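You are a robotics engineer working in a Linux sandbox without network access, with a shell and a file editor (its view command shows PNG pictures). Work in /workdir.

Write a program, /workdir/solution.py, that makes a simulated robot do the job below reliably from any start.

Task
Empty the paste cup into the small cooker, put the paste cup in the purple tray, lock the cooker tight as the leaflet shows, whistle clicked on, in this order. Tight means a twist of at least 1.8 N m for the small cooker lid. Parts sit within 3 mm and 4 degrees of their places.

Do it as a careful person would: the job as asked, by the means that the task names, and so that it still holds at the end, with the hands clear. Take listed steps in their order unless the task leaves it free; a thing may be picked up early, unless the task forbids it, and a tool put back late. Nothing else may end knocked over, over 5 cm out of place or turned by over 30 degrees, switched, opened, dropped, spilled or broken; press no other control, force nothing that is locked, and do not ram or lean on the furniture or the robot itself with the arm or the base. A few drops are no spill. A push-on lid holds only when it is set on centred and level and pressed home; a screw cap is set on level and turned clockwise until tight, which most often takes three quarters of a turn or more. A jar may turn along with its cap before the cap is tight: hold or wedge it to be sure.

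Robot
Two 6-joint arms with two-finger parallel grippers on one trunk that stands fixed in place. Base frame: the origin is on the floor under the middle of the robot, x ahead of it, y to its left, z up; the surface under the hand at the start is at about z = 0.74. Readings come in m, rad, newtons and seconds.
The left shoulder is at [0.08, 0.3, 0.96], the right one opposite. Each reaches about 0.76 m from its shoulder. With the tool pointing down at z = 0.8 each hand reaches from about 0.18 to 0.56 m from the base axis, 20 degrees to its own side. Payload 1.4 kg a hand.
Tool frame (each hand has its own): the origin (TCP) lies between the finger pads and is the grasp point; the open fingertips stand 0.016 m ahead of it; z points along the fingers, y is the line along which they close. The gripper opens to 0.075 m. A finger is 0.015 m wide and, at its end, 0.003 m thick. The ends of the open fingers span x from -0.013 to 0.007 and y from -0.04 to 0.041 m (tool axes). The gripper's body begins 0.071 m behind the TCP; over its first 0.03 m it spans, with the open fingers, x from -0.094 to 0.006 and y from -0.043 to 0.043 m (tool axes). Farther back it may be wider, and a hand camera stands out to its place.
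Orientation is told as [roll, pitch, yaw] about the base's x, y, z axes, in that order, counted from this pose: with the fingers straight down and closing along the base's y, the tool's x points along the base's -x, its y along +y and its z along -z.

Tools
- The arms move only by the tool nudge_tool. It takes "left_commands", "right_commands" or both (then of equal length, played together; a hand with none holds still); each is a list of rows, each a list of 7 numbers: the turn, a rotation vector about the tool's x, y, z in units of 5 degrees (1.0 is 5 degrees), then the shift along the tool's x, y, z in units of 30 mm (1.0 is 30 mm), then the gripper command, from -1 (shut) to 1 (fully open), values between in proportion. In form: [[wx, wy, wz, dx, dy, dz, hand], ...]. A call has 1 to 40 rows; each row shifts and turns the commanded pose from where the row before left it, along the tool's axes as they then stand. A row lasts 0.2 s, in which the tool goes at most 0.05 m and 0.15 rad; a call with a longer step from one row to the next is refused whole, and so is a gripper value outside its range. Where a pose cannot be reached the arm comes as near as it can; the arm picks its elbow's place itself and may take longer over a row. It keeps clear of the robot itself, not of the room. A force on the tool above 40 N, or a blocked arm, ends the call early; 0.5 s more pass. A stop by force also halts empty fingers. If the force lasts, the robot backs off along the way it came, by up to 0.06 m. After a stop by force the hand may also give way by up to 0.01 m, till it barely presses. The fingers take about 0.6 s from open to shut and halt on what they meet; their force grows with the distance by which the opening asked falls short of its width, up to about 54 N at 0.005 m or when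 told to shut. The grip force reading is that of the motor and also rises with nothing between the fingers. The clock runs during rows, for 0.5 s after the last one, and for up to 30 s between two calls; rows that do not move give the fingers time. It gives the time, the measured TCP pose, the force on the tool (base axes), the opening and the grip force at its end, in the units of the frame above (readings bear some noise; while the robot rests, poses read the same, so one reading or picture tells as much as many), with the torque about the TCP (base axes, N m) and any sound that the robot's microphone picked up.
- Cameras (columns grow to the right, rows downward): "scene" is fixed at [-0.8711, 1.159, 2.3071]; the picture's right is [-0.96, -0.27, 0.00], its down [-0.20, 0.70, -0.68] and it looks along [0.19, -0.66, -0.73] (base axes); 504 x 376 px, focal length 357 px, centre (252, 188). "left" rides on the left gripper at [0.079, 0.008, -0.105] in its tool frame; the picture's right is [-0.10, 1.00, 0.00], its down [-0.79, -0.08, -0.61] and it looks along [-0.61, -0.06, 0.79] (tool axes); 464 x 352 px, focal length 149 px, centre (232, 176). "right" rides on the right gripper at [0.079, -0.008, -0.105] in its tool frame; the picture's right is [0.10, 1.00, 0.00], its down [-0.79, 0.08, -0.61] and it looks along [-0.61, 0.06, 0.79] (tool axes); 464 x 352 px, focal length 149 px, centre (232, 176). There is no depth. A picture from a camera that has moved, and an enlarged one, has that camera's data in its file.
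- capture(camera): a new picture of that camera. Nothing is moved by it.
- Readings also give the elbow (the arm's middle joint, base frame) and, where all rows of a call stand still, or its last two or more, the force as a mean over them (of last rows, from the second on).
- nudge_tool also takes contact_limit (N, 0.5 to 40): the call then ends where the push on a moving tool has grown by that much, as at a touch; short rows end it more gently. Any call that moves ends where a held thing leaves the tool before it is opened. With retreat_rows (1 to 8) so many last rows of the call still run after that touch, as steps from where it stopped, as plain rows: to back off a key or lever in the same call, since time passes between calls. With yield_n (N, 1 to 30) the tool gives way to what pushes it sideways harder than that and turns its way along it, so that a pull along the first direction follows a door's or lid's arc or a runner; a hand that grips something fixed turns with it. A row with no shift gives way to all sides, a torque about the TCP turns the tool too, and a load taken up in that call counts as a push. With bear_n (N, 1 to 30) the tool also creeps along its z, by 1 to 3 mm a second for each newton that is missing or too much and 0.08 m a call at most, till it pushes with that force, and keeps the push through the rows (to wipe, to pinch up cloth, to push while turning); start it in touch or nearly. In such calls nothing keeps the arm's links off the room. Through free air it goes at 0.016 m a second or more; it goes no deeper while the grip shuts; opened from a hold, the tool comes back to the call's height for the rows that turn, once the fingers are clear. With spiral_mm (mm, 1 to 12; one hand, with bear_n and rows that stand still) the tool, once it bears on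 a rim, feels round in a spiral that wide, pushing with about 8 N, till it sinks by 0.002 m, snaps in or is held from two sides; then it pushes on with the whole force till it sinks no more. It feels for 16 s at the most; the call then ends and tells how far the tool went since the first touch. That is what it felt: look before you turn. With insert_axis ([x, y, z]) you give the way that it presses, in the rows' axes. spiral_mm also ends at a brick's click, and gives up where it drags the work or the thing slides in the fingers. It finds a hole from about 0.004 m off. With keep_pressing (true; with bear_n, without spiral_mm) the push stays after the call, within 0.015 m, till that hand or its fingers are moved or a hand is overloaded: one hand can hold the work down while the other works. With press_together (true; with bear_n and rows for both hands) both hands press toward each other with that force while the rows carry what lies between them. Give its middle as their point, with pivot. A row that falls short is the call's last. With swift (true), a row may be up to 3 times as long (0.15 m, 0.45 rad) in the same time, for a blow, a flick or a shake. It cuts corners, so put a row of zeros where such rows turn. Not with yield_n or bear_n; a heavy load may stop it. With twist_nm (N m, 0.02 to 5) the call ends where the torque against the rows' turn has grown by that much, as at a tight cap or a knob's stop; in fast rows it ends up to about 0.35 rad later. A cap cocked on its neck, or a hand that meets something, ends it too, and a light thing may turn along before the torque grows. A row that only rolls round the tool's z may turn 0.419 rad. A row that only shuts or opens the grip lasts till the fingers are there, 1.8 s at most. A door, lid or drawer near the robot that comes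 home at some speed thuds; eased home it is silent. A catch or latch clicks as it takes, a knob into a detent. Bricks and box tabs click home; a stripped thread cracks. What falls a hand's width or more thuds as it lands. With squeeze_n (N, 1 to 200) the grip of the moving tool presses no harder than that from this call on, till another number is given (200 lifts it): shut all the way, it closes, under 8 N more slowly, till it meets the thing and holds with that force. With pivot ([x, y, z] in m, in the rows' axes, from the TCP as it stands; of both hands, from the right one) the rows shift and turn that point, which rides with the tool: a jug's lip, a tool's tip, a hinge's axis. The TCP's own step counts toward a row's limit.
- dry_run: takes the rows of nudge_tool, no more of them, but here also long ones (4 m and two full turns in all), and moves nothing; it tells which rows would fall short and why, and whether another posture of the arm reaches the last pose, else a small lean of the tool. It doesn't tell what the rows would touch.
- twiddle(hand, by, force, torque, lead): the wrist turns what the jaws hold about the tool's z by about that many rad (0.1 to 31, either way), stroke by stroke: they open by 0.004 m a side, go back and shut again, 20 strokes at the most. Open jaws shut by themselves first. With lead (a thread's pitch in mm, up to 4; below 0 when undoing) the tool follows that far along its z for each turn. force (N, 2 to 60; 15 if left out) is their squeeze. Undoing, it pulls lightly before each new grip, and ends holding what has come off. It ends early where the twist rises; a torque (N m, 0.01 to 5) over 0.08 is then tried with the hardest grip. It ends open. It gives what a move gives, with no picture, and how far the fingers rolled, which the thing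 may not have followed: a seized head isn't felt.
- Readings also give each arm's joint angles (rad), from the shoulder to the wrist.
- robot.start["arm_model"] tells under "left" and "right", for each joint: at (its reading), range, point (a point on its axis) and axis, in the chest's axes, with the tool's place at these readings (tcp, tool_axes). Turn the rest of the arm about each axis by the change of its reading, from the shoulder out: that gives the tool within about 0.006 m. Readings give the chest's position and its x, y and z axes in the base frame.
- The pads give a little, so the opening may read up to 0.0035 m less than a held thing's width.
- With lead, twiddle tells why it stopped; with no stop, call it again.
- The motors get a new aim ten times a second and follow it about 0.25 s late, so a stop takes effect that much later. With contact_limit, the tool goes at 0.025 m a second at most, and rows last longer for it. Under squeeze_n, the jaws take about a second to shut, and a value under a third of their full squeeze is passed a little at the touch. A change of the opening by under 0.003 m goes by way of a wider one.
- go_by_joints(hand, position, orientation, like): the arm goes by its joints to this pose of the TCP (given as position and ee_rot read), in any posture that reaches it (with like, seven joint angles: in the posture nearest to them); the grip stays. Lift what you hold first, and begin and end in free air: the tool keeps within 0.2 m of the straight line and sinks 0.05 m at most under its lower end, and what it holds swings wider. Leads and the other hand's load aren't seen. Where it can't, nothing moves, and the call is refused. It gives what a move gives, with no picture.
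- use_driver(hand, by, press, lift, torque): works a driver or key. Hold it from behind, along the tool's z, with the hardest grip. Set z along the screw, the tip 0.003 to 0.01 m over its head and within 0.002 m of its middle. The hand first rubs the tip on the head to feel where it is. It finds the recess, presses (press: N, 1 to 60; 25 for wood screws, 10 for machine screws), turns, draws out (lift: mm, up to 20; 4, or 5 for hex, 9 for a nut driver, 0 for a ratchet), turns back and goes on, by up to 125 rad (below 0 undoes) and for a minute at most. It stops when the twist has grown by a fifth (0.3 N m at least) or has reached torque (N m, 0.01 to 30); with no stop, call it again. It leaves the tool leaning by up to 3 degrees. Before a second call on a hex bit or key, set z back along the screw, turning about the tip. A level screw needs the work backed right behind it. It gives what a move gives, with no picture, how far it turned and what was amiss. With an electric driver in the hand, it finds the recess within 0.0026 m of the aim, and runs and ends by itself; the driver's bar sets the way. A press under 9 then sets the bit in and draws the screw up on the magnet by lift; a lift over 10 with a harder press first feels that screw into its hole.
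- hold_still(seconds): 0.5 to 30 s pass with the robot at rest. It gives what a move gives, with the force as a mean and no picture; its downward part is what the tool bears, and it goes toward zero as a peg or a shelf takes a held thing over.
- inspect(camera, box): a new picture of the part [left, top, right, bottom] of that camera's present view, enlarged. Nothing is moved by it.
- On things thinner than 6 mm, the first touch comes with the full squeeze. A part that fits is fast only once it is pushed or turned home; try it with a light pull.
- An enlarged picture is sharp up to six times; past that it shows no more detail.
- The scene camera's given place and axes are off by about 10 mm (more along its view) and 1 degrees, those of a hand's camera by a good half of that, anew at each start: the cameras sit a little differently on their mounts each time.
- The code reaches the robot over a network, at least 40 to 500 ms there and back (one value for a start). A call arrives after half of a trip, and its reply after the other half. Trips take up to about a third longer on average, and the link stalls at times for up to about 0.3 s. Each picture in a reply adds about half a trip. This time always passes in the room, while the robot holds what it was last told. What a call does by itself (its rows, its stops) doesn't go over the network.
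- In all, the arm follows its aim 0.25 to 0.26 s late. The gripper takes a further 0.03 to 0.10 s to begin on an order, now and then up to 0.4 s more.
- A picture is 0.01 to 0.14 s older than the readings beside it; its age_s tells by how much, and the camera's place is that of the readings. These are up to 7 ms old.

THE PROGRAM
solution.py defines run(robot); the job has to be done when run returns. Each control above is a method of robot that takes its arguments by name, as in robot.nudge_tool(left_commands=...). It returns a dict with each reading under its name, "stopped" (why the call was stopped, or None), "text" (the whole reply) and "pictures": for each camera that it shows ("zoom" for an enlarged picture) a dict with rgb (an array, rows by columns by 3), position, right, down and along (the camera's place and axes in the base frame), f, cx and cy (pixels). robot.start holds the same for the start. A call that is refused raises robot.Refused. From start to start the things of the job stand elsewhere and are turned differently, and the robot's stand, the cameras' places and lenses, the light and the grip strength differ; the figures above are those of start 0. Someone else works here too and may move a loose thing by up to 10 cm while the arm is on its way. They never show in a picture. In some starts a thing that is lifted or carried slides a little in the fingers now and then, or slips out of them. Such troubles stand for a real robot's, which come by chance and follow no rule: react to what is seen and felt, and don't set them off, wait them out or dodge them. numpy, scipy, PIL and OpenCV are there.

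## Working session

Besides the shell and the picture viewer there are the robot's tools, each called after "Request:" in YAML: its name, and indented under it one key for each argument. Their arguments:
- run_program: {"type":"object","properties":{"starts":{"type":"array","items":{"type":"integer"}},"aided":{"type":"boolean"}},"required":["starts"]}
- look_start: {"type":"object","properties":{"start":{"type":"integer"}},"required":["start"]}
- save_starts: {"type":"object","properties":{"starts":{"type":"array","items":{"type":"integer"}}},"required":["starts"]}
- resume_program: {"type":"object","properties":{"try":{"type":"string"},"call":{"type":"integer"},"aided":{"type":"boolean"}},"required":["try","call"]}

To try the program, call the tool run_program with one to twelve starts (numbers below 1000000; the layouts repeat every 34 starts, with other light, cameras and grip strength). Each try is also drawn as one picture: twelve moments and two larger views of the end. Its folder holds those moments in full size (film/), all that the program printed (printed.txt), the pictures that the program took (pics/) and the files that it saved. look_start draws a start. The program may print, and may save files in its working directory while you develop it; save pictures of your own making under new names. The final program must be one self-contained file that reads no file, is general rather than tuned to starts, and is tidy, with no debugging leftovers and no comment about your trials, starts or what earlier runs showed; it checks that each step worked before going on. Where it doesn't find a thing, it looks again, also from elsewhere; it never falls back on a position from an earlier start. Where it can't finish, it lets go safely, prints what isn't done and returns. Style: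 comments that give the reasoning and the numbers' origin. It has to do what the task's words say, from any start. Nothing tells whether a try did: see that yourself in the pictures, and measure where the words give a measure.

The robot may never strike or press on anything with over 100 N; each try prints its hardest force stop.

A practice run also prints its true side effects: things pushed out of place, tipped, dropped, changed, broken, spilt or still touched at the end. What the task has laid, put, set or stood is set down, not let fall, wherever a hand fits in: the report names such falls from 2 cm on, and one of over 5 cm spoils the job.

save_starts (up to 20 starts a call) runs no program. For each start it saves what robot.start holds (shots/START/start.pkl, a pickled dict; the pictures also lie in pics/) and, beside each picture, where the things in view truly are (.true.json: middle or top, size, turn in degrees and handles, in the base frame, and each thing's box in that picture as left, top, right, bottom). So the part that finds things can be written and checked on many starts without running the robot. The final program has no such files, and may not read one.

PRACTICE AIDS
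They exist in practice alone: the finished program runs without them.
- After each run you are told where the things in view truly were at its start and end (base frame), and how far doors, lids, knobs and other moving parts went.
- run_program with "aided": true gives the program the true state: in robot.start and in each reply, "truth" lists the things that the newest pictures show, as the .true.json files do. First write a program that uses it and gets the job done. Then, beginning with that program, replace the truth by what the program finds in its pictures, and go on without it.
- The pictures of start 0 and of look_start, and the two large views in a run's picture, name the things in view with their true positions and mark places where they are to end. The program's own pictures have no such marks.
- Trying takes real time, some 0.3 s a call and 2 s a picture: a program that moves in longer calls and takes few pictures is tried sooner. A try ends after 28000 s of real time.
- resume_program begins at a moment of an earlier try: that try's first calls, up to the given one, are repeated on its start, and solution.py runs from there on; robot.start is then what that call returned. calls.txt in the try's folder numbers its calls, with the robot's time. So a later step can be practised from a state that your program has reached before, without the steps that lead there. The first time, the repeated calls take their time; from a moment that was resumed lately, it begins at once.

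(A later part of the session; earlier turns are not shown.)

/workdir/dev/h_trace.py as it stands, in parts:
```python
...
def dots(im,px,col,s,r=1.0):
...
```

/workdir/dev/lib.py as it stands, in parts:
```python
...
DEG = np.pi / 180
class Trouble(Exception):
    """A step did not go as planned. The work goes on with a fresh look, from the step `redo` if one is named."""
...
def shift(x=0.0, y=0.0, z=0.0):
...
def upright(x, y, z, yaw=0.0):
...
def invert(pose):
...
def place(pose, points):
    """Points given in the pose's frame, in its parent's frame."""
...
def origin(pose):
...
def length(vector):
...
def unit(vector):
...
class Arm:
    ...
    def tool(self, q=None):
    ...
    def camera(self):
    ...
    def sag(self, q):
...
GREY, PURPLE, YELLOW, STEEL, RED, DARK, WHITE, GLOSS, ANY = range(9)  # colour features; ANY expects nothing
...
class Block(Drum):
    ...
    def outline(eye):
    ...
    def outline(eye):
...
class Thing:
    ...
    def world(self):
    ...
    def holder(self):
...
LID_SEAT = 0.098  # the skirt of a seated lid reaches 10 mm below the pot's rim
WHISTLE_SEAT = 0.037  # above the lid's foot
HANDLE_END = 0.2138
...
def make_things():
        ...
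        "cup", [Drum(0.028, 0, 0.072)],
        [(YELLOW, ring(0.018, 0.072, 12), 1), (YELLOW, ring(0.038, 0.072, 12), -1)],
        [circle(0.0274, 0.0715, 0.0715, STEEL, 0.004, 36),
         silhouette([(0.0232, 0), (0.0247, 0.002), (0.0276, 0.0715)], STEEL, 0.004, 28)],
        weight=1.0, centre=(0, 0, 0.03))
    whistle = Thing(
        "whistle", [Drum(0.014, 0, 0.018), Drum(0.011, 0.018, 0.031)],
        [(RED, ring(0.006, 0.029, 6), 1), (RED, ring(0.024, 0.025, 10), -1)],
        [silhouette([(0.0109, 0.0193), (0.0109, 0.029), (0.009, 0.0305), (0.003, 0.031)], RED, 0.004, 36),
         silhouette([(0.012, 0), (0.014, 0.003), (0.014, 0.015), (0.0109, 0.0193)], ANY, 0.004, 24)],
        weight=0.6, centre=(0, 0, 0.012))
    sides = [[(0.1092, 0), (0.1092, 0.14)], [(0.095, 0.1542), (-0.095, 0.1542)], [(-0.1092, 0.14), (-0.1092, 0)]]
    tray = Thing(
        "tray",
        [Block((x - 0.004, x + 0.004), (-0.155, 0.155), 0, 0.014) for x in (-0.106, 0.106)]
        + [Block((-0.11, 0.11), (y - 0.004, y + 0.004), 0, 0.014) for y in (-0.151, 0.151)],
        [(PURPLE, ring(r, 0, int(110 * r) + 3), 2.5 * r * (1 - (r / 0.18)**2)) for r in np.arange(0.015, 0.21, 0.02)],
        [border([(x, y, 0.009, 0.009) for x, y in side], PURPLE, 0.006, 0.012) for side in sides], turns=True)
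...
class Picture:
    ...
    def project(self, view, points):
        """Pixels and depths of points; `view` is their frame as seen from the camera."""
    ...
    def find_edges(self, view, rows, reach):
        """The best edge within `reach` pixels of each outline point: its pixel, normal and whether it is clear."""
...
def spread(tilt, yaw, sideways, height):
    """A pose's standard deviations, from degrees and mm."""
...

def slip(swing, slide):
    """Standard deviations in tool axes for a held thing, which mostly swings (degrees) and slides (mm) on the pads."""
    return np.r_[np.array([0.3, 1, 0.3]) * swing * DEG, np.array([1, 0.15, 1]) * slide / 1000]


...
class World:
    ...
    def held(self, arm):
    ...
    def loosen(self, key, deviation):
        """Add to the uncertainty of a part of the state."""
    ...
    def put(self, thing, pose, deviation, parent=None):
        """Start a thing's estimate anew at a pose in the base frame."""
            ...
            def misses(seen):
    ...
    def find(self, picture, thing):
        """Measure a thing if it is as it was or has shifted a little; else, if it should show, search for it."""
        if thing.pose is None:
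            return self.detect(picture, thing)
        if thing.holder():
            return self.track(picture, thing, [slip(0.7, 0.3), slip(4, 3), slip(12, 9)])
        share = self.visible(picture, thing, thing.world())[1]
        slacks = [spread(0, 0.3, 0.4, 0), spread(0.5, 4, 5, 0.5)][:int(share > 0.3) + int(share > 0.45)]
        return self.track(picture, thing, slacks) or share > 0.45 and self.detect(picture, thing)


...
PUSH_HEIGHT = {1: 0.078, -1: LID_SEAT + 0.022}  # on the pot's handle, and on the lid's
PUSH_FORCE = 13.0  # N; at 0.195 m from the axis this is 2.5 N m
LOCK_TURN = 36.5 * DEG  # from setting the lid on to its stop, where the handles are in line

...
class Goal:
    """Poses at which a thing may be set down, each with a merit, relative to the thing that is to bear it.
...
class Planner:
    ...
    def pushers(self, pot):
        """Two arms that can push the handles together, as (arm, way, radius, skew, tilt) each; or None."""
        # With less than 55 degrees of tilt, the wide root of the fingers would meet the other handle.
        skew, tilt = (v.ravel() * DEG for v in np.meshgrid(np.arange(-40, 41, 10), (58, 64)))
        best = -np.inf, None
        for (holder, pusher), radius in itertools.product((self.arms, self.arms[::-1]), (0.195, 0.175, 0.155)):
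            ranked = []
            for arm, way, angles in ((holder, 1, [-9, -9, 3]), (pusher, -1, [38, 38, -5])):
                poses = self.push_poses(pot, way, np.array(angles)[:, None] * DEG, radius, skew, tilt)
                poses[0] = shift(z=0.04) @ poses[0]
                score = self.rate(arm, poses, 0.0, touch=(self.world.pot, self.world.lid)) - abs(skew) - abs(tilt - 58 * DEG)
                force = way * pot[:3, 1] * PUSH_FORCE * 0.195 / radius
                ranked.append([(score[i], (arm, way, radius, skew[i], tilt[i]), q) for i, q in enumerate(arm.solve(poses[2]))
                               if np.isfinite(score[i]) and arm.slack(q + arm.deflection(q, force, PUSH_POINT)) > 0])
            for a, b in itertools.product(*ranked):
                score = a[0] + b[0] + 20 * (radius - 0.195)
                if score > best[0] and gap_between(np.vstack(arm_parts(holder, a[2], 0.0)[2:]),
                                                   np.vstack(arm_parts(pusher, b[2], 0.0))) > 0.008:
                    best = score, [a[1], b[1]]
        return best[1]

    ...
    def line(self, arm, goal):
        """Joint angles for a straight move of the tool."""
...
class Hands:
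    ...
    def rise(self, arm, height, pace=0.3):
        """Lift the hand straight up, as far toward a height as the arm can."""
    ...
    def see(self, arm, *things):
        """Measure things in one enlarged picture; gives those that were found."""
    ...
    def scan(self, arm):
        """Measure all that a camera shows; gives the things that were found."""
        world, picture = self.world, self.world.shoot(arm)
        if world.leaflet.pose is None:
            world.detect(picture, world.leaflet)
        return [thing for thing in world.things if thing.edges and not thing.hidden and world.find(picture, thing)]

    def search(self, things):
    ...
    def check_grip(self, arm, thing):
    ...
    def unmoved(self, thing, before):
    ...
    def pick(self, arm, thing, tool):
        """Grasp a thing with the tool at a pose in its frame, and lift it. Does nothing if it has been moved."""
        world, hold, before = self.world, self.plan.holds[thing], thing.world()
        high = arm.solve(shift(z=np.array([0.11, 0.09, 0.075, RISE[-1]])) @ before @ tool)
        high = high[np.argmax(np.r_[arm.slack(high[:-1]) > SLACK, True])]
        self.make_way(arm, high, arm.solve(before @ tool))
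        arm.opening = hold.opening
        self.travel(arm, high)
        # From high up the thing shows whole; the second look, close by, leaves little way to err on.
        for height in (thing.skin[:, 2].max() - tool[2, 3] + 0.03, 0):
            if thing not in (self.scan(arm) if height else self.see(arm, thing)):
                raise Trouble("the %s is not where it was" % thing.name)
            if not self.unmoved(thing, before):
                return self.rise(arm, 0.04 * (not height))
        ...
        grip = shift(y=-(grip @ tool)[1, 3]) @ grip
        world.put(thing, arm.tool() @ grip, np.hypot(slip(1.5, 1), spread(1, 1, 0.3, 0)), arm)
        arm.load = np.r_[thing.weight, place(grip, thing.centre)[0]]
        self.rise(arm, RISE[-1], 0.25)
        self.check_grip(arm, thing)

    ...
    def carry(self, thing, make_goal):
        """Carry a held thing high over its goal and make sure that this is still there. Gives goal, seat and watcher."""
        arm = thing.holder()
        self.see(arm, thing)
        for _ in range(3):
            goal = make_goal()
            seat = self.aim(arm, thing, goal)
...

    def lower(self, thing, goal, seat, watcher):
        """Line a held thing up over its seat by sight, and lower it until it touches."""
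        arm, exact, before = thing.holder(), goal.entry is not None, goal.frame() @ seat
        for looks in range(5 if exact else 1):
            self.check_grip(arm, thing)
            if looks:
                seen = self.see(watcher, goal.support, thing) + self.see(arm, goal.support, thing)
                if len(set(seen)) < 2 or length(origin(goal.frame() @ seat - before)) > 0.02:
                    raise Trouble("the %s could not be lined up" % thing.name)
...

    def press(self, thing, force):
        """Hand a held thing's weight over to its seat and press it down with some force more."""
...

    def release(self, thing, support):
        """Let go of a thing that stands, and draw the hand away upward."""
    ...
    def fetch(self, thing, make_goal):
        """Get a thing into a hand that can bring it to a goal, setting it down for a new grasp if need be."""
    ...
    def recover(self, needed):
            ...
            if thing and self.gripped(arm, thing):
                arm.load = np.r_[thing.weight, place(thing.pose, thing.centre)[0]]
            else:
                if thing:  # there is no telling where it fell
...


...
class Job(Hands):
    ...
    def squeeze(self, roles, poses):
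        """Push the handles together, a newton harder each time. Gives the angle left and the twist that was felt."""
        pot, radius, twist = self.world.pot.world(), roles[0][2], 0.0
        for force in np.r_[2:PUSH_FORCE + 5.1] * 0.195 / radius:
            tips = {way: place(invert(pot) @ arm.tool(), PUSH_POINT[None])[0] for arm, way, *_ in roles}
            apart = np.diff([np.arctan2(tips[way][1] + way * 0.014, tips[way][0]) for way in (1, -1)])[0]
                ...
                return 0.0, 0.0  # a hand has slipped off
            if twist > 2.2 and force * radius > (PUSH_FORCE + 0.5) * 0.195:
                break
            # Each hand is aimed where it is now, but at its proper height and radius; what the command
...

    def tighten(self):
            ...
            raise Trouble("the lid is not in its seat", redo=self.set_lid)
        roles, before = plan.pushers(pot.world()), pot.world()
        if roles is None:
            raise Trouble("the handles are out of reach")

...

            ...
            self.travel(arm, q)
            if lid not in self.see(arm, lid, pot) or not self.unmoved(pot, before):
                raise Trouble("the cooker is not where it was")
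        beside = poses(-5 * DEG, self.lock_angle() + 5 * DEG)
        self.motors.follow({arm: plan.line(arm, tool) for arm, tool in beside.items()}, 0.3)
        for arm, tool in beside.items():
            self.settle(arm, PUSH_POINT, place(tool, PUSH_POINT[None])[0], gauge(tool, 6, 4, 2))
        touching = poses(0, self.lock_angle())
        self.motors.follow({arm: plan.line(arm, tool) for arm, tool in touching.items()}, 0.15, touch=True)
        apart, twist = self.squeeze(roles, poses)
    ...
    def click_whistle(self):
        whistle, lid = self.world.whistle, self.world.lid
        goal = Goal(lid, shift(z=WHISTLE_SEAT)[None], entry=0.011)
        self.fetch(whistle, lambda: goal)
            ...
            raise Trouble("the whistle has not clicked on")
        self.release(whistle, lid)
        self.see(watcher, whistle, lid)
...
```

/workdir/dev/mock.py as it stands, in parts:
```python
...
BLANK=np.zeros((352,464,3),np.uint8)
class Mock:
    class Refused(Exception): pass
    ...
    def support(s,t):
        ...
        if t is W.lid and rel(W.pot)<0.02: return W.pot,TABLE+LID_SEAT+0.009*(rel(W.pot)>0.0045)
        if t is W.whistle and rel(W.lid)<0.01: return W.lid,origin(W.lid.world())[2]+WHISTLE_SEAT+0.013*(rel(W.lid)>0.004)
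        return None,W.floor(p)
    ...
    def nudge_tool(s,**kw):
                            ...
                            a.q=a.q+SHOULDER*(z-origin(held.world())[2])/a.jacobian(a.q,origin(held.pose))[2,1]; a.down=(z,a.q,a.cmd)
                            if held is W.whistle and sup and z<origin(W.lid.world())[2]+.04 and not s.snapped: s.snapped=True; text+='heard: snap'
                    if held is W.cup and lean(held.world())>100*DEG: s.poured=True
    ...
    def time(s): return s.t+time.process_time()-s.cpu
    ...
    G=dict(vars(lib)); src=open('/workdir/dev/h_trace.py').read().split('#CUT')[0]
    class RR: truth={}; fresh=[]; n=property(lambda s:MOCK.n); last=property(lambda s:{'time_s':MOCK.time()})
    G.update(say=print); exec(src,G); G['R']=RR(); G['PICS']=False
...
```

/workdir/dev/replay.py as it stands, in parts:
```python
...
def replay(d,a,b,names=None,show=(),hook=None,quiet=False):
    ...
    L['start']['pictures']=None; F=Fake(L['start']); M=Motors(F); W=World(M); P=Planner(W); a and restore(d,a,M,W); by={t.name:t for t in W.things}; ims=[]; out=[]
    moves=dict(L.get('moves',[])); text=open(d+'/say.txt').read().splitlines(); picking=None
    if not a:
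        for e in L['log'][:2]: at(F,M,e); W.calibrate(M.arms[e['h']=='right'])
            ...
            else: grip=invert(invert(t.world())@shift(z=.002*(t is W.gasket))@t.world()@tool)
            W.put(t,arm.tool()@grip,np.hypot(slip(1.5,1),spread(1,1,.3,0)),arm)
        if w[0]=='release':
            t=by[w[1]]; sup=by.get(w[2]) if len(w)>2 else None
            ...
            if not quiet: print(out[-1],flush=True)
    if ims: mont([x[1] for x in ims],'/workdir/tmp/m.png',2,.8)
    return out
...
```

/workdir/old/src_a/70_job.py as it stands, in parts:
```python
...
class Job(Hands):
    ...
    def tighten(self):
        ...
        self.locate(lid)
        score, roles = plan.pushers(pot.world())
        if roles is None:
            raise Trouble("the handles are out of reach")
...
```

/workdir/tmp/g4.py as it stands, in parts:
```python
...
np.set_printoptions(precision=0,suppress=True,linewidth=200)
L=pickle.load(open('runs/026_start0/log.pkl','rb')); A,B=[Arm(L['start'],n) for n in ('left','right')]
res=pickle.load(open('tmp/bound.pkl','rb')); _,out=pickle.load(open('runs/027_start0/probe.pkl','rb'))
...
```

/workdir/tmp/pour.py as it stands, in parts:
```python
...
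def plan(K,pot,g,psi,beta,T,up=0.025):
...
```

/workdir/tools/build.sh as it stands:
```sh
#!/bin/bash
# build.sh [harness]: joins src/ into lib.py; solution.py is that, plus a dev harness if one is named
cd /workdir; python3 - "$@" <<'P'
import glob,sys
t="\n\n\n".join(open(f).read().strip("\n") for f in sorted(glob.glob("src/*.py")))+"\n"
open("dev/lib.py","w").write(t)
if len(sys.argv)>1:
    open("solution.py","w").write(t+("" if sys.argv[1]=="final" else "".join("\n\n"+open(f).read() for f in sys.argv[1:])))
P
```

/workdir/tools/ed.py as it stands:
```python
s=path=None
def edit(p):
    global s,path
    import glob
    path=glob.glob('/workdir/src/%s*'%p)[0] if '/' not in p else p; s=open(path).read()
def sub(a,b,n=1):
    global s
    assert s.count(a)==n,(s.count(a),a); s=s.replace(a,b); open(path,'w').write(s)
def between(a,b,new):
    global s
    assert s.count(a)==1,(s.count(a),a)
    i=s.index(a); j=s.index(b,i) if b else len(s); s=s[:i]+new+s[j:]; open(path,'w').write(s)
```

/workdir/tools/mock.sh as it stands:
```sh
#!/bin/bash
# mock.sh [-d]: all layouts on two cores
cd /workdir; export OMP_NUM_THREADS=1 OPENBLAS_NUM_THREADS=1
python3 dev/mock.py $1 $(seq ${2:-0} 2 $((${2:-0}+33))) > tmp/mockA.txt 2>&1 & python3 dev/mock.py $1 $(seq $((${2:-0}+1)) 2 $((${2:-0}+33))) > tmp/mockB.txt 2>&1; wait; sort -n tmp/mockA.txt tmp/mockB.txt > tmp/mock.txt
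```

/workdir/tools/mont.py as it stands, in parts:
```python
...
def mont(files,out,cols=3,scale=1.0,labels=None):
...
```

```bash
cd /workdir && PYTHONPATH=tools python3 - <<'E'
from ed import *
edit('40')
sub('''def slip(swing, slide):
    """Standard deviations in tool axes for a held thing, which mostly swings (degrees) and slides (mm) on the pads."""
    return np.r_[np.array([0.3, 1, 0.3]) * swing * DEG, np.array([1, 0.15, 1]) * slide / 1000]
''','''def slip(swing, slide, firm=0.3):
    """Standard deviations in tool axes for a held thing, which mostly swings (degrees) and slides (mm) on the pads."""
    return np.r_[np.array([firm, 1, firm]) * swing * DEG, np.array([1, firm / 2, 1]) * slide / 1000]
''')
edit('60')
sub('''        """Measure all that a camera shows; gives the things that were found."""''','''        """Measure all the loose things that a camera shows; gives those that were found."""''')
sub('''        return [thing for thing in world.things if thing.edges and not thing.hidden and world.find(picture, thing)]''',
'''        return [thing for thing in world.things
                if thing.edges and not thing.hidden and not thing.holder() and world.find(picture, thing)]''')
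sub('''np.hypot(slip(1.5, 1), spread(1, 1, 0.3, 0)), arm)
        arm.load = np.r_[thing.weight, place(grip, thing.centre)[0]]
''','''slip(1.8, 1, firm=0.6), arm)
        arm.load = np.r_[thing.weight, place(grip, thing.centre)[0]]
        world.loosen((arm, "joints"), 0.2 * abs(arm.sag(arm.q)))  # the links bend a little too, which no motor reads
''')
sub('''        arm = thing.holder()
        self.see(arm, thing)
        for _ in range(3):''','''        arm = thing.holder()
        if thing is not self.world.lid:
            self.see(arm, thing)
        for _ in range(3):''')
sub('''        for looks in range(5 if exact else 1):
            self.check_grip(arm, thing)
            if looks:
                seen = self.see(watcher, goal.support, thing) + self.see(arm, goal.support, thing)
                if len(set(seen)) < 2 or''','''        eyes = [watcher] if thing is self.world.lid else [watcher, arm]  # a hand sees its lid at too flat an angle
        for looks in range(5 if exact else 1):
            self.check_grip(arm, thing)
            if looks:
                seen = {each for eye in eyes for each in self.see(eye, goal.support, thing)}
                if len(seen) < 2 or''')
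sub('''            else:
                self.see(arm, thing)
''','''            else:
                self.see(eyes[-1], thing)
''')
sub('''    def press(self, thing, force):''','''    def bear(self, thing):
        """Take up a held thing's weight with the next move."""
        thing.holder().load = np.r_[thing.weight, place(thing.pose, thing.centre)[0]]

    def press(self, thing, force):''')
sub("        arm.load = np.r_[thing.weight, place(grip, thing.centre)[0]]\n","        self.bear(thing)\n")
sub("                arm.load = np.r_[thing.weight, place(thing.pose, thing.centre)[0]]\n","                self.bear(thing)\n")
edit('50')
sub("PUSH_FORCE = 13.0  # N; at 0.195 m from the axis this is 2.5 N m\n","TWIST = 2.6  # N m; the 1.8 that are asked, and a margin for the joints' friction in the reading\n")
sub("force = way * pot[:3, 1] * PUSH_FORCE * 0.195 / radius","force = way * pot[:3, 1] * 1.3 * TWIST / radius")
edit('70')
between('''        """Push the handles together, a newton''','''            tips = {''','''        """Push the handles together, a little harder each time. Gives the angle left and the twist that was felt."""
        pot, radius, twist = self.world.pot.world(), roles[0][2], 0.0
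        # Friction in the joints takes up to half of what is commanded.
        for force in np.arange(0.4, 2.2 * TWIST, 0.3) / radius:
''')
sub("            if twist > 2.2 and force * radius > (PUSH_FORCE + 0.5) * 0.195:\n","            if twist > TWIST and force * radius > 1.3 * TWIST:\n")
sub('''        roles, before = plan.pushers(pot.world()), pot.world()
''','''        roles = plan.pushers(pot.world())
''')
sub('''            if lid not in self.see(arm, lid, pot) or not self.unmoved(pot, before):
                raise Trouble("the cooker is not where it was")
''','')
sub('''        for arm, tool in beside.items():
''','''        for arm, tool in beside.items():
            if length(origin(arm.tool() - tool)) > 0.015:
                raise Trouble("something is in the way beside the handles")
''')
between('''        goal = Goal(lid, shift(z=WHISTLE_SEAT)''','''        self.release(whistle, lid)''','''        # At first it is only lowered half way onto the pin, so that it presses little if it misses.
        goal = Goal(lid, shift(z=PIN_TOP - 0.005)[None], entry=0.005)
        self.fetch(whistle, lambda: goal)
        _, seat, watcher = self.carry(whistle, lambda: goal)
        self.motors.heard = ""
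        # Only its size tells how far it is from the hand's camera, so a miss is sought along that line.
        ahead = unit(np.cross((seat @ invert(whistle.pose))[:3, 1], [0, 0, 1]))
        for offset in (0, 0.003, -0.003, 0.006, -0.006):
            self.lower(whistle, goal, shift(*offset * ahead) @ seat, watcher)
            for force in (1, 3, 5, 8):
                if "snap" not in self.motors.heard and origin(whistle.world() - lid.world())[2] < PIN_TOP - 0.003:
                    self.press(whistle, force)
            if "snap" in self.motors.heard:
                break
            self.bear(whistle)
            self.rise(whistle.holder(), 0.012)
        else:
            raise Trouble("the whistle has not clicked on")
''')
edit('30')
sub("WHISTLE_SEAT = 0.037  # above the lid's foot","PIN_TOP = 0.0485  # of the vent pin above the lid's foot; the whistle clicks on 11 mm lower")
edit('/workdir/dev/mock.py')
sub("class Mock:","WHISTLE_SEAT=.039\nclass Mock:")
sub("WHISTLE_SEAT+0.013*","WHISTLE_SEAT+0.0095*")
sub("if held is W.whistle and sup and z<origin(W.lid.world())[2]+.04 and not s.snapped: s.snapped=True; text+='heard: snap'","pass\n                    if held is W.whistle and length(origin(held.world()-W.lid.world())[:2])<.004 and origin(held.world()-W.lid.world())[2]<.041 and not s.snapped: s.snapped=True; text+='heard: snap'")
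sub("    class RR:","    lib.PUSH_FORCE=0\n    class RR:")
edit('/workdir/dev/replay.py')
sub("np.hypot(slip(1.5,1),spread(1,1,.3,0))","slip(1.8,1,.6)")
sub("        if w[0]=='release':","""        if w[0]=='push': pushed=True
        if w[0]=='look_at' and pushed: pushed=False; W.loosen(W.pot,spread(0,3,3,0)); W.put(W.lid,W.pot.world()@upright(0,0,LID_SEAT,0),spread(.5,3,1,1),W.pot)
        if w[0]=='release':""")
sub("picking=None\n    if not a","picking=None; pushed=False\n    if not a")
E
tools/build.sh; cat > tmp/e10.py <<'E'
"whistle profile: edge residuals in own-camera views of the held whistle, zoomed"
import sys; sys.path[:0]=['dev']
import replay; from replay import *
ims=[]
def hook(W,e,t,ok):
    if t is W.whistle and ok and e['box'] is not None and length(origin(t.world()-e['pic'].arm.camera()))<.2 and len(ims)<6 and e['n'] in N:
        pic=e['pic']; px=pic.project(invert(pic.arm.camera())@t.world(),t.skin)[0]; c=px.mean(0); r=int((px.max(0)-px.min(0)).max()*.7); s=460/(2*r)
        Mx=np.array([[s,0,-(c[0]-r)*s+s/2-.5],[0,s,-(c[1]-r)*s+s/2-.5]]); im=cv2.warpAffine(e['cam']['rgb'],Mx,(460,460),flags=cv2.INTER_CUBIC)
        rows=t.outline(origin(invert(t.world())@pic.arm.camera())); p=pic.project(invert(pic.arm.camera())@t.world(),rows[:,:3])[0]
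        dots(im,p-(c-r),(0,255,0),s,1.5); ims.append(im); print(e['n'],r,length(origin(t.world()-pic.arm.camera())))
N=(132,137,160,193); replay('runs/026_start0',0,193,quiet=True,hook=hook)
N=(190,194); replay('runs/026_start5',0,194,quiet=True,hook=hook)
mont(ims,'tmp/m.png',3,1)
E
sed -i 's/import replay; from/from/' tmp/e10.py; export OMP_NUM_THREADS=1 OPENBLAS_NUM_THREADS=1; python3 tmp/e10.py & python3 dev/mock.py 0 5 14; wait
```

```text
650, in survey
    self.search(things)
    ~~~~~~~~~~~^^^^^^^^
  File "/workdir/dev/lib.py", line 1436, in search
    wanted -= set(self.scan(arm))
                  ~~~~~~~~~^^^^^
  File "/workdir/dev/lib.py", line 1424, in scan
    if thing.edges and not thing.hidden and not thing.holder() and world.find(picture, thing)]
                                                                   ~~~~~~~~~~^^^^^^^^^^^^^^^^
  File "/workdir/dev/lib.py", line 1007, in find
    return self.track(picture, thing, slacks) or share > 0.45 and self.detect(picture, thing)
           ~~~~~~~~~~^^^^^^^^^^^^^^^^^^^^^^^^
  File "/workdir/dev/mock.py", line 90, in track
    return share>.2 and len(rows)>=14 and length(origin(T)-origin(t.world()))<.004+3*slack[3] and adopt(W,pic,t)
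                                                                                     ~~~~~^^^
IndexError: list index out of range

0 t5 c3 p2   | 
650, in survey
    self.search(things)
    ~~~~~~~~~~~^^^^^^^^
  File "/workdir/dev/lib.py", line 1436, in search
    wanted -= set(self.scan(arm))
                  ~~~~~~~~~^^^^^
  File "/workdir/dev/lib.py", line 1424, in scan
    if thing.edges and not thing.hidden and not thing.holder() and world.find(picture, thing)]
                                                                   ~~~~~~~~~~^^^^^^^^^^^^^^^^
  File "/workdir/dev/lib.py", line 1007, in find
    return self.track(picture, thing, slacks) or share > 0.45 and self.detect(picture, thing)
           ~~~~~~~~~~^^^^^^^^^^^^^^^^^^^^^^^^
  File "/workdir/dev/mock.py", line 90, in track
    return share>.2 and len(rows)>=14 and length(origin(T)-origin(t.world()))<.004+3*slack[3] and adopt(W,pic,t)
                                                                                     ~~~~~^^^
IndexError: list index out of range

5 t5 c3 p2   | 
650, in survey
    self.search(things)
    ~~~~~~~~~~~^^^^^^^^
  File "/workdir/dev/lib.py", line 1436, in search
    wanted -= set(self.scan(arm))
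                  ~~~~~~~~~^^^^^
  File "/workdir/dev/lib.py", line 1424, in scan
    if thing.edges and not thing.hidden and not thing.holder() and world.find(picture, thing)]
                                                                   ~~~~~~~~~~^^^^^^^^^^^^^^^^
  File "/workdir/dev/lib.py", line 1007, in find
    return self.track(picture, thing, slacks) or share > 0.45 and self.detect(picture, thing)
           ~~~~~~~~~~^^^^^^^^^^^^^^^^^^^^^^^^
  File "/workdir/dev/mock.py", line 90, in track
    return share>.2 and len(rows)>=14 and length(origin(T)-origin(t.world()))<.004+3*slack[3] and adopt(W,pic,t)
                                                                                     ~~~~~^^^
IndexError: list index out of range

14 t5 c3 p2   | 
132 116 0.16377623275693495
137 107 0.14478573256837635
160 108 0.14512064569285238
193 109 0.14491671224459948
190 127 0.1540410903353832
194 111 0.1362172509836178
```

View /workdir/tmp/m.png

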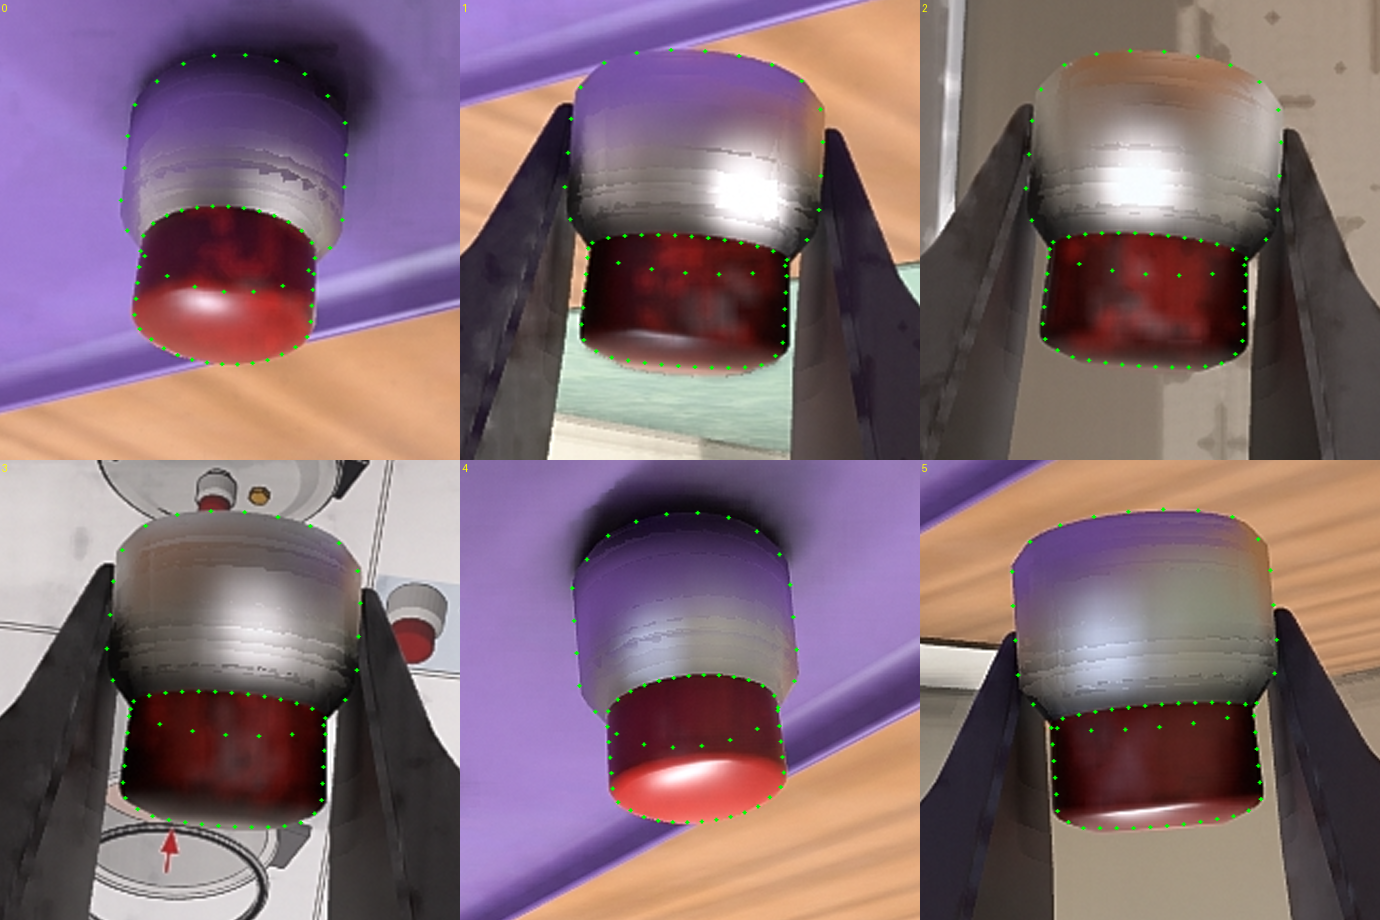

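```bash
cd /workdir && sed -i 's/<.004+3\*slack\[3\] and/<.004+3*max([x[3] for x in slack],default=-1) and/' dev/mock.py; cat > tmp/e10.py <<'E'
"whistle profile: edge residuals in own-camera views of the held whistle, zoomed"
import sys; sys.path[:0]=['dev']
from replay import *
X=[]
def hook(W,e,t,ok):
    if t is W.whistle and ok and e['box'] is not None and length(origin(t.world()-e['pic'].arm.camera()))<.2:
        pic=e['pic']; view=invert(pic.arm.camera())@t.world(); rows=t.outline(origin(invert(view))); px,nrm,clear=pic.find_edges(view,rows,5); p,d=pic.project(view,rows[:,:3])
        r=((px-p)*nrm).sum(1)*d/pic.focal*1e3; g=np.where(abs(rows[:,5])<.35,0,np.where(rows[:,5]>0,1,2))+3*(rows[:,9]==ANY)
        X.append([np.median(r[(g==k)&clear]) if ((g==k)&clear).sum()>1 else np.nan for k in (0,1,2,3,5)]+[bool(t.holder())])
replay('runs/026_start0',0,219,quiet=True,hook=hook); replay('runs/026_start5',0,208,quiet=True,hook=hook)
print('cap side, cap top, cap bottom, body side, body bottom'); print(np.array(X).round(2)); print(np.nanmedian(X,0))
E
export OMP_NUM_THREADS=1 OPENBLAS_NUM_THREADS=1; python3 tmp/e10.py & python3 dev/mock.py 0 5 14; wait
```

```text
0 t331 c125 p44 C g0.4 l2.4/26.1 w1.5  | OK 
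5 t337 c124 p42 C g0.4 l1.0/25.6 w1.1  | OK 
cap side, cap top, cap bottom, body side, body bottom
[[ 0.17  0.05  0.   -0.01  0.12  0.  ]
 [ 0.27  0.13  0.19 -0.18  0.13  1.  ]
 [ 0.23  0.27  0.24 -0.36  0.2   1.  ]
 [ 0.13 -3.03  0.09  0.18  0.05  1.  ]
 [ 0.02 -2.98  0.04  0.28  0.18  1.  ]
 [ 0.28  0.02  0.01  0.05  0.01  1.  ]
 [ 0.24  0.16  0.11  0.02  0.12  1.  ]
 [-0.05 -0.06 -0.14  0.04 -0.05  1.  ]
 [-0.06  0.01 -0.14  0.14 -0.09  1.  ]
 [-0.03 -0.04 -0.04  0.12  0.08  1.  ]
 [-0.08  0.02 -0.1   0.06  0.15  1.  ]
 [ 0.28  0.02 -0.    0.01  0.09  1.  ]
 [ 0.27  0.18  0.1   0.07  0.11  1.  ]
 [ 0.03 -0.08 -0.    0.08  0.03  1.  ]
 [ 0.3   0.03 -0.02  0.02  0.14  1.  ]
 [ 0.3   0.18  0.1   0.03  0.12  1.  ]
 [ 0.07  0.01 -0.07 -0.01  0.27  1.  ]
 [ 0.2   0.04  0.07 -0.03  0.01  0.  ]
 [ 0.22  0.18  0.06 -0.1  -0.08  1.  ]
 [ 0.23  0.16  0.15 -0.07  0.1   1.  ]
 [ 0.   -2.08  0.19 -0.07  0.01  1.  ]
 [ 0.09 -0.48  0.09  0.    1.5   1.  ]]
[0.1882 0.0215 0.0519 0.024  0.106  1.    ]
14 t488 c161 p55 C g1.1 L  | the lid could not be lined up. the lid could not be lined up. the lid could not be lined up. the lid could not be lined up. the lid could not be lined up. the lid could not be lined up. Not done: set the lid on; turn the lid tight; click the whistle on. 
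```

```bash
cd /workdir && PYTHONPATH=tools python3 - <<'E'
from ed import *
edit('30')
sub("(0.0109, 0.0193), (0.0109, 0.029), (0.009, 0.0305), (0.003, 0.031)]","(0.0111, 0.0192), (0.0111, 0.029), (0.0092, 0.0306), (0.003, 0.031)]")
sub("(0.014, 0.015), (0.0109, 0.0193)]","(0.014, 0.015), (0.0111, 0.0192)]")
E
tools/build.sh; export OMP_NUM_THREADS=1 OPENBLAS_NUM_THREADS=1; python3 dev/mock.py -v 14 > tmp/a.txt; grep -n "set_lid" tmp/a.txt | head -2; sed -n '/set_lid/,/TROUBLE/p' tmp/a.txt | head -64 | tail -28 | cut -c1-160; cat dev/lay.py | head -30
```

```text
53: 60 161.0 set_lid
98: 97 273.9 set_lid
 92 253.8   MISS l pot s0.29
 92 253.8   TROUBLE the lid could not be lined up
 97 273.9 set_lid
 97 273.9  carry lid 
 98 283.0   travel r (0.537,0.080,0.922) t41 miss(0.1,-0.2,0.0,0.1,-0.1,0.1)
 99 287.7   travel l (0.416,0.234,1.049) t45 miss(-0.1,-0.0,-0.1,0.1,-0.2,-0.1)
100 288.7  SEATED True gasket (-0.6,-0.3) up -0.0 tilt 0.0 yaw -20.5
100 288.7  lower lid goal:pot  left
102 292.1   straight r to(0.541,0.078,0.894) miss(-0.5,-0.1,-3.2) rot(0.1,0.3,-0.1)
102 292.1   settled (-0.3,0.3,-0.4)
103 293.0   MISS l pot s0.27
103 293.0   TROUBLE the lid could not be lined up
108 315.2 set_lid
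108 315.2  carry lid 
109 323.8   travel r (0.537,0.079,0.922) t41 miss(0.0,-0.1,0.0,0.1,0.1,-0.1)
110 328.6   travel l (0.416,0.235,1.047) t45 miss(0.1,0.0,0.1,0.0,-0.1,0.1)
111 329.6  SEATED True gasket (-0.7,0.6) up -0.0 tilt 0.0 yaw -20.5
111 329.6  lower lid goal:pot  left
113 332.9   straight r to(0.541,0.078,0.894) miss(1.5,-0.4,2.6) rot(0.0,-0.4,0.1)
114 334.1    adjust(0.00,0.00,0.00,0.17,0.48,0.00) lid rel(2.9,2.5,120.0) l1.8 y36.7
114 334.1   settled (0.7,0.6,0.3)
115 335.1   MISS l pot s0.30
115 335.1   TROUBLE the lid could not be lined up
120 354.9 set_lid
120 354.9  carry lid 
121 364.3   travel r (0.537,0.081,0.920) t40 miss(0.1,0.2,-0.2,0.2,0.3,0.1)
122 369.2   travel l (0.416,0.235,1.048) t44 miss(-0.0,-0.1,0.0,-0.2,0.1,-0.1)
123 370.2  SEATED True gasket (-1.5,-0.7) up -0.0 tilt 0.0 yaw -20.5
"true layouts as World objects"
import json
from dv import *
def layout(s):
    T={}
    for c in ('scene','left','right'):
        for o in json.load(open(f'/workdir/shots/{s}/pics/000_{c}.true.json'))['things']: T[o['name']]=o
    F=Fake(pickle.load(open(f'/workdir/shots/{s}/start.pkl','rb'))); M=Motors(F); W=World(M)
    for t in W.things: t.pose=true_pose(T,t.name)
    if W.leaflet.pose is None:
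        c=T['small cooker']['centre']; W.leaflet.pose=upright(c[0]+0.28-0.0965,c[1]-0.03,.74,0)
    if W.whistle.pose is None: W.whistle.pose=W.tray.pose@shift(-.06,-.08,.004)
    x=W.leaflet.pose[0,3]; W.area=((x-.33,W.lid.pose[1,3]-.03),(x-.05,W.tray.pose[1,3]))
    return M,W,Planner(W)
```

```bash
cd /workdir && PYTHONPATH=tools python3 - <<'E'
from ed import *
edit('40')
sub("[:int(share > 0.3) + int(share > 0.45)]","[:int(share > 0.2) + int(share > 0.45)]")
E
tools/build.sh dev/rec.py dev/h_trace.py; time tools/mock.sh; cut -c1-200 tmp/mock.txt
```

```text
0 t337 c128 p46 C g0.4 l1.7/26.1 w2.3  | OK 
1 t435 c160 p53 C g0.0 L l2.0/25.1 w2.2  | OK 
2 t341 c127 p43 C g0.5 l2.2/26.2 w2.4  | OK 
3 t508 c185 p61 C g1.1 L l3.1/26.5 W w1.8  | the cup cannot be brought to its place as it is held. OK 
4 t335 c130 p48 C g1.3 l1.6/26.4 w1.8  | OK 
5 t338 c127 p44 C g0.9 l3.6/25.7 w1.0  | OK 
6 t394 c146 p50 C g1.3 L l2.9/26.9 w1.3  | OK 
7 t324 c119 p40 C g1.0 l1.3/26.6 w1.7  | OK 
8 t392 c140 p47 C g0.7 L l3.5/25.4 w1.7  | OK 
9 t445 c165 p56 C G g0.8 l2.2/26.3 W w1.8  | OK 
10 t377 c140 p48 C g1.0 L l2.3/26.6 w0.8  | OK 
11 t325 c117 p41 C g0.5 l1.8/26.6 w1.6  | OK 
12 t328 c123 p43 C g0.6 l2.5/26.3 w1.1  | OK 
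13 t431 c166 p56 C g0.8 L l0.8/26.8 W w1.6  | OK 
14 t380 c140 p49 C g1.1 L l2.2/25.0 w2.2  | OK 
15 t340 c135 p48 C g1.1 l1.7/26.7 w2.2  | OK 
16 t394 c153 p53 C g0.7 l2.4/25.9 W w1.2  | OK 
17 t343 c128 p44 C g1.0 l2.9/26.1 w1.6  | OK 
18 t327 c123 p43 C g0.8 l2.1/27.0 w2.4  | OK 
19 t379 c141 p48 C g1.1 L l2.6/25.9 w1.3  | OK 
20 t319 c118 p40 C g1.3 l1.8/26.5 w1.8  | OK 
21 t316 c118 p44 C g1.1 l2.7/27.0 w1.4  | OK 
22 t469 c165 p58 C G g0.6 L l2.4/26.7 w1.6  | OK 
23 t323 c122 p42 C g1.0 l1.3/26.5 w1.4  | OK 
24 t337 c131 p48 C g0.3 l2.2/26.5 w2.5  | OK 
25 t381 c139 p47 C g1.3 l0.9/26.3 W w1.5  | OK 
26 t324 c119 p40 C g0.5 l0.9/26.4 w1.9  | OK 
27 t369 c141 p50 C g0.2 L l2.3/26.9 w1.4  | OK 
28 t337 c128 p44 C g1.5 l3.2/26.4 w2.3  | OK 
29 t383 c149 p50 C g0.2 L l1.7/26.4 w1.1  | OK 
30 t328 c127 p46 C g0.7 l2.0/26.4 w2.5  | OK 
31 t323 c124 p44 C g0.5 l1.7/26.6 w1.3  | OK 
32 t361 c138 p47 C g0.4 L l1.3/25.0 w2.3  | OK 
33 t333 c135 p50 C g1.9 l1.7/26.2 w0.9  | OK 
real	9m39.645s
user	17m29.541s
sys	0m54.440s
```

Request:
run_program:
  starts: [0,1,3,5,6,9,14,22]
  aided: true

```text
start 0: the program ran to its end; ended at 822 s after 446 calls; force stops 0; side effects: kanji whistle is still touched; picture: runs/029_start0/film.png
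truly, at the start (base frame, m): paste cup middle [0.437, -0.315, 0.776], turned -90.0 degrees; small cooker middle [0.509, -0.157, 0.794], turned 150.0 degrees; kanji tray top [0.491, 0.119, 0.744], turned -93.0 degrees; gasket middle [0.546, 0.115, 0.757], turned -93.0 degrees; small cooker lid middle [0.468, -0.527, 0.765], turned -145.0 degrees; red-topped whistle middle [0.41, 0.184, 0.759], turned 87.0 degrees; purple tray middle [0.491, 0.119, 0.747], turned -93.0 degrees; leaflet middle [0.787, -0.185, 0.873], turned -90.0 degrees
truly, at the end (base frame, m): small cooker middle [0.504, -0.159, 0.794], turned 136.0 degrees; kanji tray top [0.491, 0.119, 0.744], turned -93.0 degrees; small cooker lid middle [0.498, -0.154, 0.862], turned 137.0 degrees; red-topped whistle middle [0.313, -0.517, 1.001], turned -3.0 degrees
Trouble: the gasket has strayed on the way down.
Trouble: the lid is not tight.
Trouble: the whistle could not be lined up.
Trouble: the whistle could not be lined up.
Trouble: the lid is not where it was.
Trouble: the whistle has not clicked on.
Trouble: the whistle has not clicked on.
Trouble: the whistle has not clicked on.
Trouble: the whistle cannot be brought to its place as it is held.
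Trouble: the whistle cannot be brought to its place as it is held.
Trouble: the whistle cannot be brought to its place as it is held.
Trouble: the whistle cannot be brought to its place as it is held.
Trouble: the whistle cannot be brought to its place as it is held.
Trouble: the whistle cannot be brought to its place as it is held.
Not done: click the whistle on; clear the hands.

start 1: the program ran to its end; ended at 1078 s after 486 calls; force stops 0; side effects: none; picture: runs/029_start1/film.png
truly, at the start (base frame, m): paste cup middle [0.46, -0.208, 0.776], turned -113.0 degrees; small cooker middle [0.488, -0.067, 0.794], turned 1.0 degrees; kanji tray top [0.471, 0.299, 0.744], turned 178.0 degrees; gasket middle [0.469, 0.244, 0.757], turned 178.0 degrees; small cooker lid middle [0.519, -0.365, 0.765], turned -178.0 degrees; red-topped whistle middle [0.533, 0.382, 0.759], turned -2.0 degrees; purple tray middle [0.471, 0.299, 0.747], turned 178.0 degrees; leaflet middle [0.787, -0.085, 0.873], turned -90.0 degrees
truly, at the end (base frame, m): paste cup middle [0.412, 0.408, 0.78], turned -58.0 degrees; small cooker middle [0.479, -0.048, 0.794], turned 11.0 degrees; kanji tray top [0.471, 0.299, 0.744], turned 178.0 degrees; small cooker lid middle [0.487, -0.045, 0.862], turned 12.0 degrees; red-topped whistle middle [0.426, -0.058, 0.889], turned -56.0 degrees; purple tray middle [0.471, 0.299, 0.747], turned 178.0 degrees
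Trouble: the arm was stopped: stopped in row 10 (left hand): the held thing left the tool; the commanded pose is now the measured one.
Trouble: the gasket does not lie in its seat.
Trouble: the gasket is not in the hand.
Trouble: the lid is not where it was.
Trouble: the lid is not where it was.
Trouble: the lid is not in its seat.
Trouble: the lid is not in its seat.
Trouble: the lid is not in its seat.
Trouble: the lid is not in its seat.
Trouble: the lid could not be lined up.
Trouble: the lid could not be lined up.
Trouble: the whistle has not clicked on.
All steps are done.

start 3: the program ran to its end; ended at 419 s after 181 calls; force stops 0; side effects: none; picture: runs/029_start3/film.png
truly, at the start (base frame, m): paste cup middle [0.408, -0.316, 0.776], turned -90.0 degrees; small cooker middle [0.45, -0.155, 0.794], turned 152.0 degrees; kanji tray top [0.503, 0.22, 0.744], turned -176.0 degrees; gasket middle [0.507, 0.165, 0.757], turned -176.0 degrees; small cooker lid middle [0.434, -0.514, 0.765], turned -26.0 degrees; red-topped whistle middle [0.557, 0.308, 0.759], turned 4.0 degrees; purple tray middle [0.503, 0.22, 0.747], turned -176.0 degrees; leaflet middle [0.737, -0.185, 0.873], turned -90.0 degrees
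truly, at the end (base frame, m): paste cup middle [0.435, 0.321, 0.78], turned -2.0 degrees; small cooker middle [0.453, -0.161, 0.794], turned 150.0 degrees; kanji tray top [0.503, 0.22, 0.744], turned -176.0 degrees; gasket middle [0.504, -0.188, 0.85], turned 159.0 degrees; small cooker lid middle [0.434, -0.514, 0.765], turned -26.0 degrees
Trouble: the gasket does not lie in its seat.
Trouble: the gasket has strayed on the way down.
Trouble: the gasket has strayed on the way down.
Trouble: the gasket has strayed on the way down.
Trouble: the gasket has strayed on the way down.
Trouble: the gasket has strayed on the way down.
Trouble: the arm was stopped: stopped in row 7 (right hand): the held thing left the tool; the commanded pose is now the measured one.
Not done: lay the gasket in the rim; set the lid on; turn the lid tight; click the whistle on.

start 5: the program ran to its end; ended at 675 s after 376 calls; force stops 0; side effects: none; picture: runs/029_start5/film.png
truly, at the start (base frame, m): paste cup middle [0.458, -0.315, 0.776], turned -94.0 degrees; small cooker middle [0.464, -0.131, 0.794], turned 179.0 degrees; kanji tray top [0.533, 0.192, 0.744], turned -173.0 degrees; gasket middle [0.54, 0.138, 0.757], turned -173.0 degrees; small cooker lid middle [0.482, -0.557, 0.765], turned 127.0 degrees; red-topped whistle middle [0.582, 0.284, 0.759], turned 7.0 degrees; purple tray middle [0.533, 0.192, 0.747], turned -173.0 degrees; leaflet middle [0.788, -0.211, 0.873], turned -88.0 degrees
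truly, at the end (base frame, m): paste cup middle [0.466, 0.247, 0.78], turned -27.0 degrees; small cooker middle [0.461, -0.135, 0.794], turned 177.0 degrees; kanji tray top [0.528, 0.182, 0.744], turned -174.0 degrees; small cooker lid middle [0.453, -0.135, 0.862], turned 177.0 degrees; red-topped whistle middle [0.537, -0.489, 0.754], turned -147.0 degrees
Trouble: the whistle cannot be brought to its place as it is held.
Trouble: the whistle has not clicked on.
Trouble: the whistle has not clicked on.
Trouble: the whistle has not clicked on.
Trouble: the arm was stopped: stopped in row 13 (right hand): the held thing left the tool; the commanded pose is now the measured one.
Trouble: the whistle is not where it was.
Not done: click the whistle on.

start 6: the program ran to its end; ended at 806 s after 413 calls; force stops 1, the hardest at 40 N; side effects: none; picture: runs/029_start6/film.png
truly, at the start (base frame, m): paste cup middle [0.361, -0.23, 0.776], turned -79.0 degrees; small cooker middle [0.409, -0.057, 0.794], turned 150.0 degrees; kanji tray top [0.46, 0.363, 0.744], turned 99.0 degrees; gasket middle [0.405, 0.354, 0.757], turned 99.0 degrees; small cooker lid middle [0.456, -0.487, 0.765], turned -8.0 degrees; red-topped whistle middle [0.553, 0.317, 0.759], turned -81.0 degrees; purple tray middle [0.46, 0.363, 0.747], turned 99.0 degrees; leaflet middle [0.687, -0.085, 0.873], turned -90.0 degrees
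truly, at the end (base frame, m): paste cup middle [0.561, 0.439, 0.78], turned -5.0 degrees; small cooker middle [0.401, -0.066, 0.794], turned 133.0 degrees; kanji tray top [0.46, 0.363, 0.744], turned 99.0 degrees; small cooker lid middle [0.397, -0.059, 0.862], turned 131.0 degrees; red-topped whistle middle [0.438, -0.106, 0.889], turned 163.0 degrees; purple tray middle [0.46, 0.363, 0.747], turned 99.0 degrees
Trouble: the lid is not tight.
Trouble: the arm was stopped: stopped in row 4 (right hand): the arm was blocked (hand on something outside); the commanded pose is now the measured one.
Trouble: the arm was stopped: stopped in row 2 (left hand): the force on the tool passed its limit at 40 N (the readings are from after the stop); the commanded pose is now the measured one.
Trouble: not found: whistle.
Trouble: not found: whistle.
Trouble: not found: whistle.
Trouble: not found: whistle.
Trouble: not found: whistle.
Not done: click the whistle on.

start 9: the program ran to its end; ended at 668 s after 358 calls; force stops 0; side effects: none; picture: runs/029_start9/film.png
truly, at the start (base frame, m): paste cup middle [0.437, -0.315, 0.776], turned -90.0 degrees; small cooker middle [0.509, -0.157, 0.794], turned 150.0 degrees; kanji tray top [0.565, 0.213, 0.744], turned -109.0 degrees; gasket middle [0.617, 0.195, 0.757], turned -109.0 degrees; small cooker lid middle [0.515, -0.448, 0.765], turned 180.0 degrees; red-topped whistle middle [0.503, 0.297, 0.759], turned 71.0 degrees; purple tray middle [0.565, 0.213, 0.747], turned -109.0 degrees; leaflet middle [0.787, -0.185, 0.873], turned -90.0 degrees
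truly, at the end (base frame, m): paste cup middle [0.444, 0.185, 0.78], turned -25.0 degrees; small cooker middle [0.503, -0.162, 0.794], turned 140.0 degrees; kanji tray top [0.565, 0.213, 0.744], turned -109.0 degrees; small cooker lid middle [0.496, -0.157, 0.862], turned 141.0 degrees; red-topped whistle middle [0.545, -0.197, 0.889], turned 94.0 degrees
Trouble: the lid is not tight.
Trouble: the whistle has not clicked on.
Trouble: the whistle has not clicked on.
All steps are done.

start 14: the program ran to its end; ended at 447 s after 180 calls; force stops 0; side effects: none; picture: runs/029_start14/film.png
truly, at the start (base frame, m): paste cup middle [0.414, -0.152, 0.776], turned -164.0 degrees; small cooker middle [0.492, 0.029, 0.794], turned -18.0 degrees; kanji tray top [0.524, 0.351, 0.744], turned 175.0 degrees; gasket middle [0.52, 0.296, 0.757], turned 175.0 degrees; small cooker lid middle [0.524, -0.388, 0.765], turned 107.0 degrees; red-topped whistle middle [0.591, 0.431, 0.759], turned -5.0 degrees; purple tray middle [0.524, 0.351, 0.747], turned 175.0 degrees
truly, at the end (base frame, m): paste cup middle [0.47, 0.46, 0.78], turned -90.0 degrees; small cooker middle [0.492, 0.029, 0.794], turned -19.0 degrees; kanji tray top [0.524, 0.351, 0.744], turned 175.0 degrees; gasket middle [0.438, 0.046, 0.848], turned 130.0 degrees; small cooker lid middle [0.536, -0.161, 0.765], turned -7.0 degrees; purple tray middle [0.524, 0.351, 0.747], turned 175.0 degrees
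Trouble: the lid could not be lined up.
Trouble: the lid could not be lined up.
Trouble: the lid has not dropped into its seat.
Trouble: the lid has not dropped into its seat.
Trouble: the lid could not be lined up.
Trouble: the lid could not be lined up.
Not done: set the lid on; turn the lid tight; click the whistle on.

start 22: the program ran to its end; ended at 713 s after 299 calls; force stops 1, the hardest at 40 N; side effects: spilled 187 ml or g; kanji lid is still touched; something was spilt; picture: runs/029_start22/film.png
truly, at the start (base frame, m): paste cup middle [0.444, -0.324, 0.776], turned -104.0 degrees; small cooker middle [0.509, -0.157, 0.794], turned 150.0 degrees; kanji tray top [0.471, 0.212, 0.744], turned -5.0 degrees; gasket middle [0.475, 0.267, 0.757], turned -5.0 degrees; small cooker lid middle [0.499, -0.508, 0.765], turned -4.0 degrees; red-topped whistle middle [0.403, 0.133, 0.759], turned 175.0 degrees; purple tray middle [0.471, 0.212, 0.747], turned -5.0 degrees; leaflet middle [0.787, -0.185, 0.873], turned -90.0 degrees
truly, at the end (base frame, m): paste cup middle [0.532, 0.095, 0.78], turned -55.0 degrees; small cooker middle [0.371, -0.44, 0.875], turned 135.0 degrees; small cooker lid middle [0.39, -0.47, 0.936], turned 153.0 degrees
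Trouble: the cup is not where it was.
Trouble: the cup is not where it was.
Trouble: the gasket has strayed on the way down.
Trouble: the lid is not tight.
Trouble: the lid is not in its seat.
Trouble: the pot is not where it was.
Trouble: not found: pot.
Trouble: not found: pot.
Trouble: not found: pot.
Trouble: not found: pot.
Trouble: not found: pot.
Trouble: the arm was stopped: stopped in row 10 (right hand): the force on the tool passed its limit at 40 N (the readings are from after the stop); the commanded pose is now the measured one.
Trouble: the arm was stopped: stopped in row 19 (right hand): the arm was blocked; the commanded pose is now the measured one.
Trouble: the arm fell short.
Trouble: the arm fell short.
Trouble: the lid cannot be brought to its place as it is held.
Trouble: the arm was stopped: stopped in row 6 (right hand): the arm was blocked; the commanded pose is now the measured one.
Not done: set the lid on; turn the lid tight; click the whistle on; clear the hands.
```

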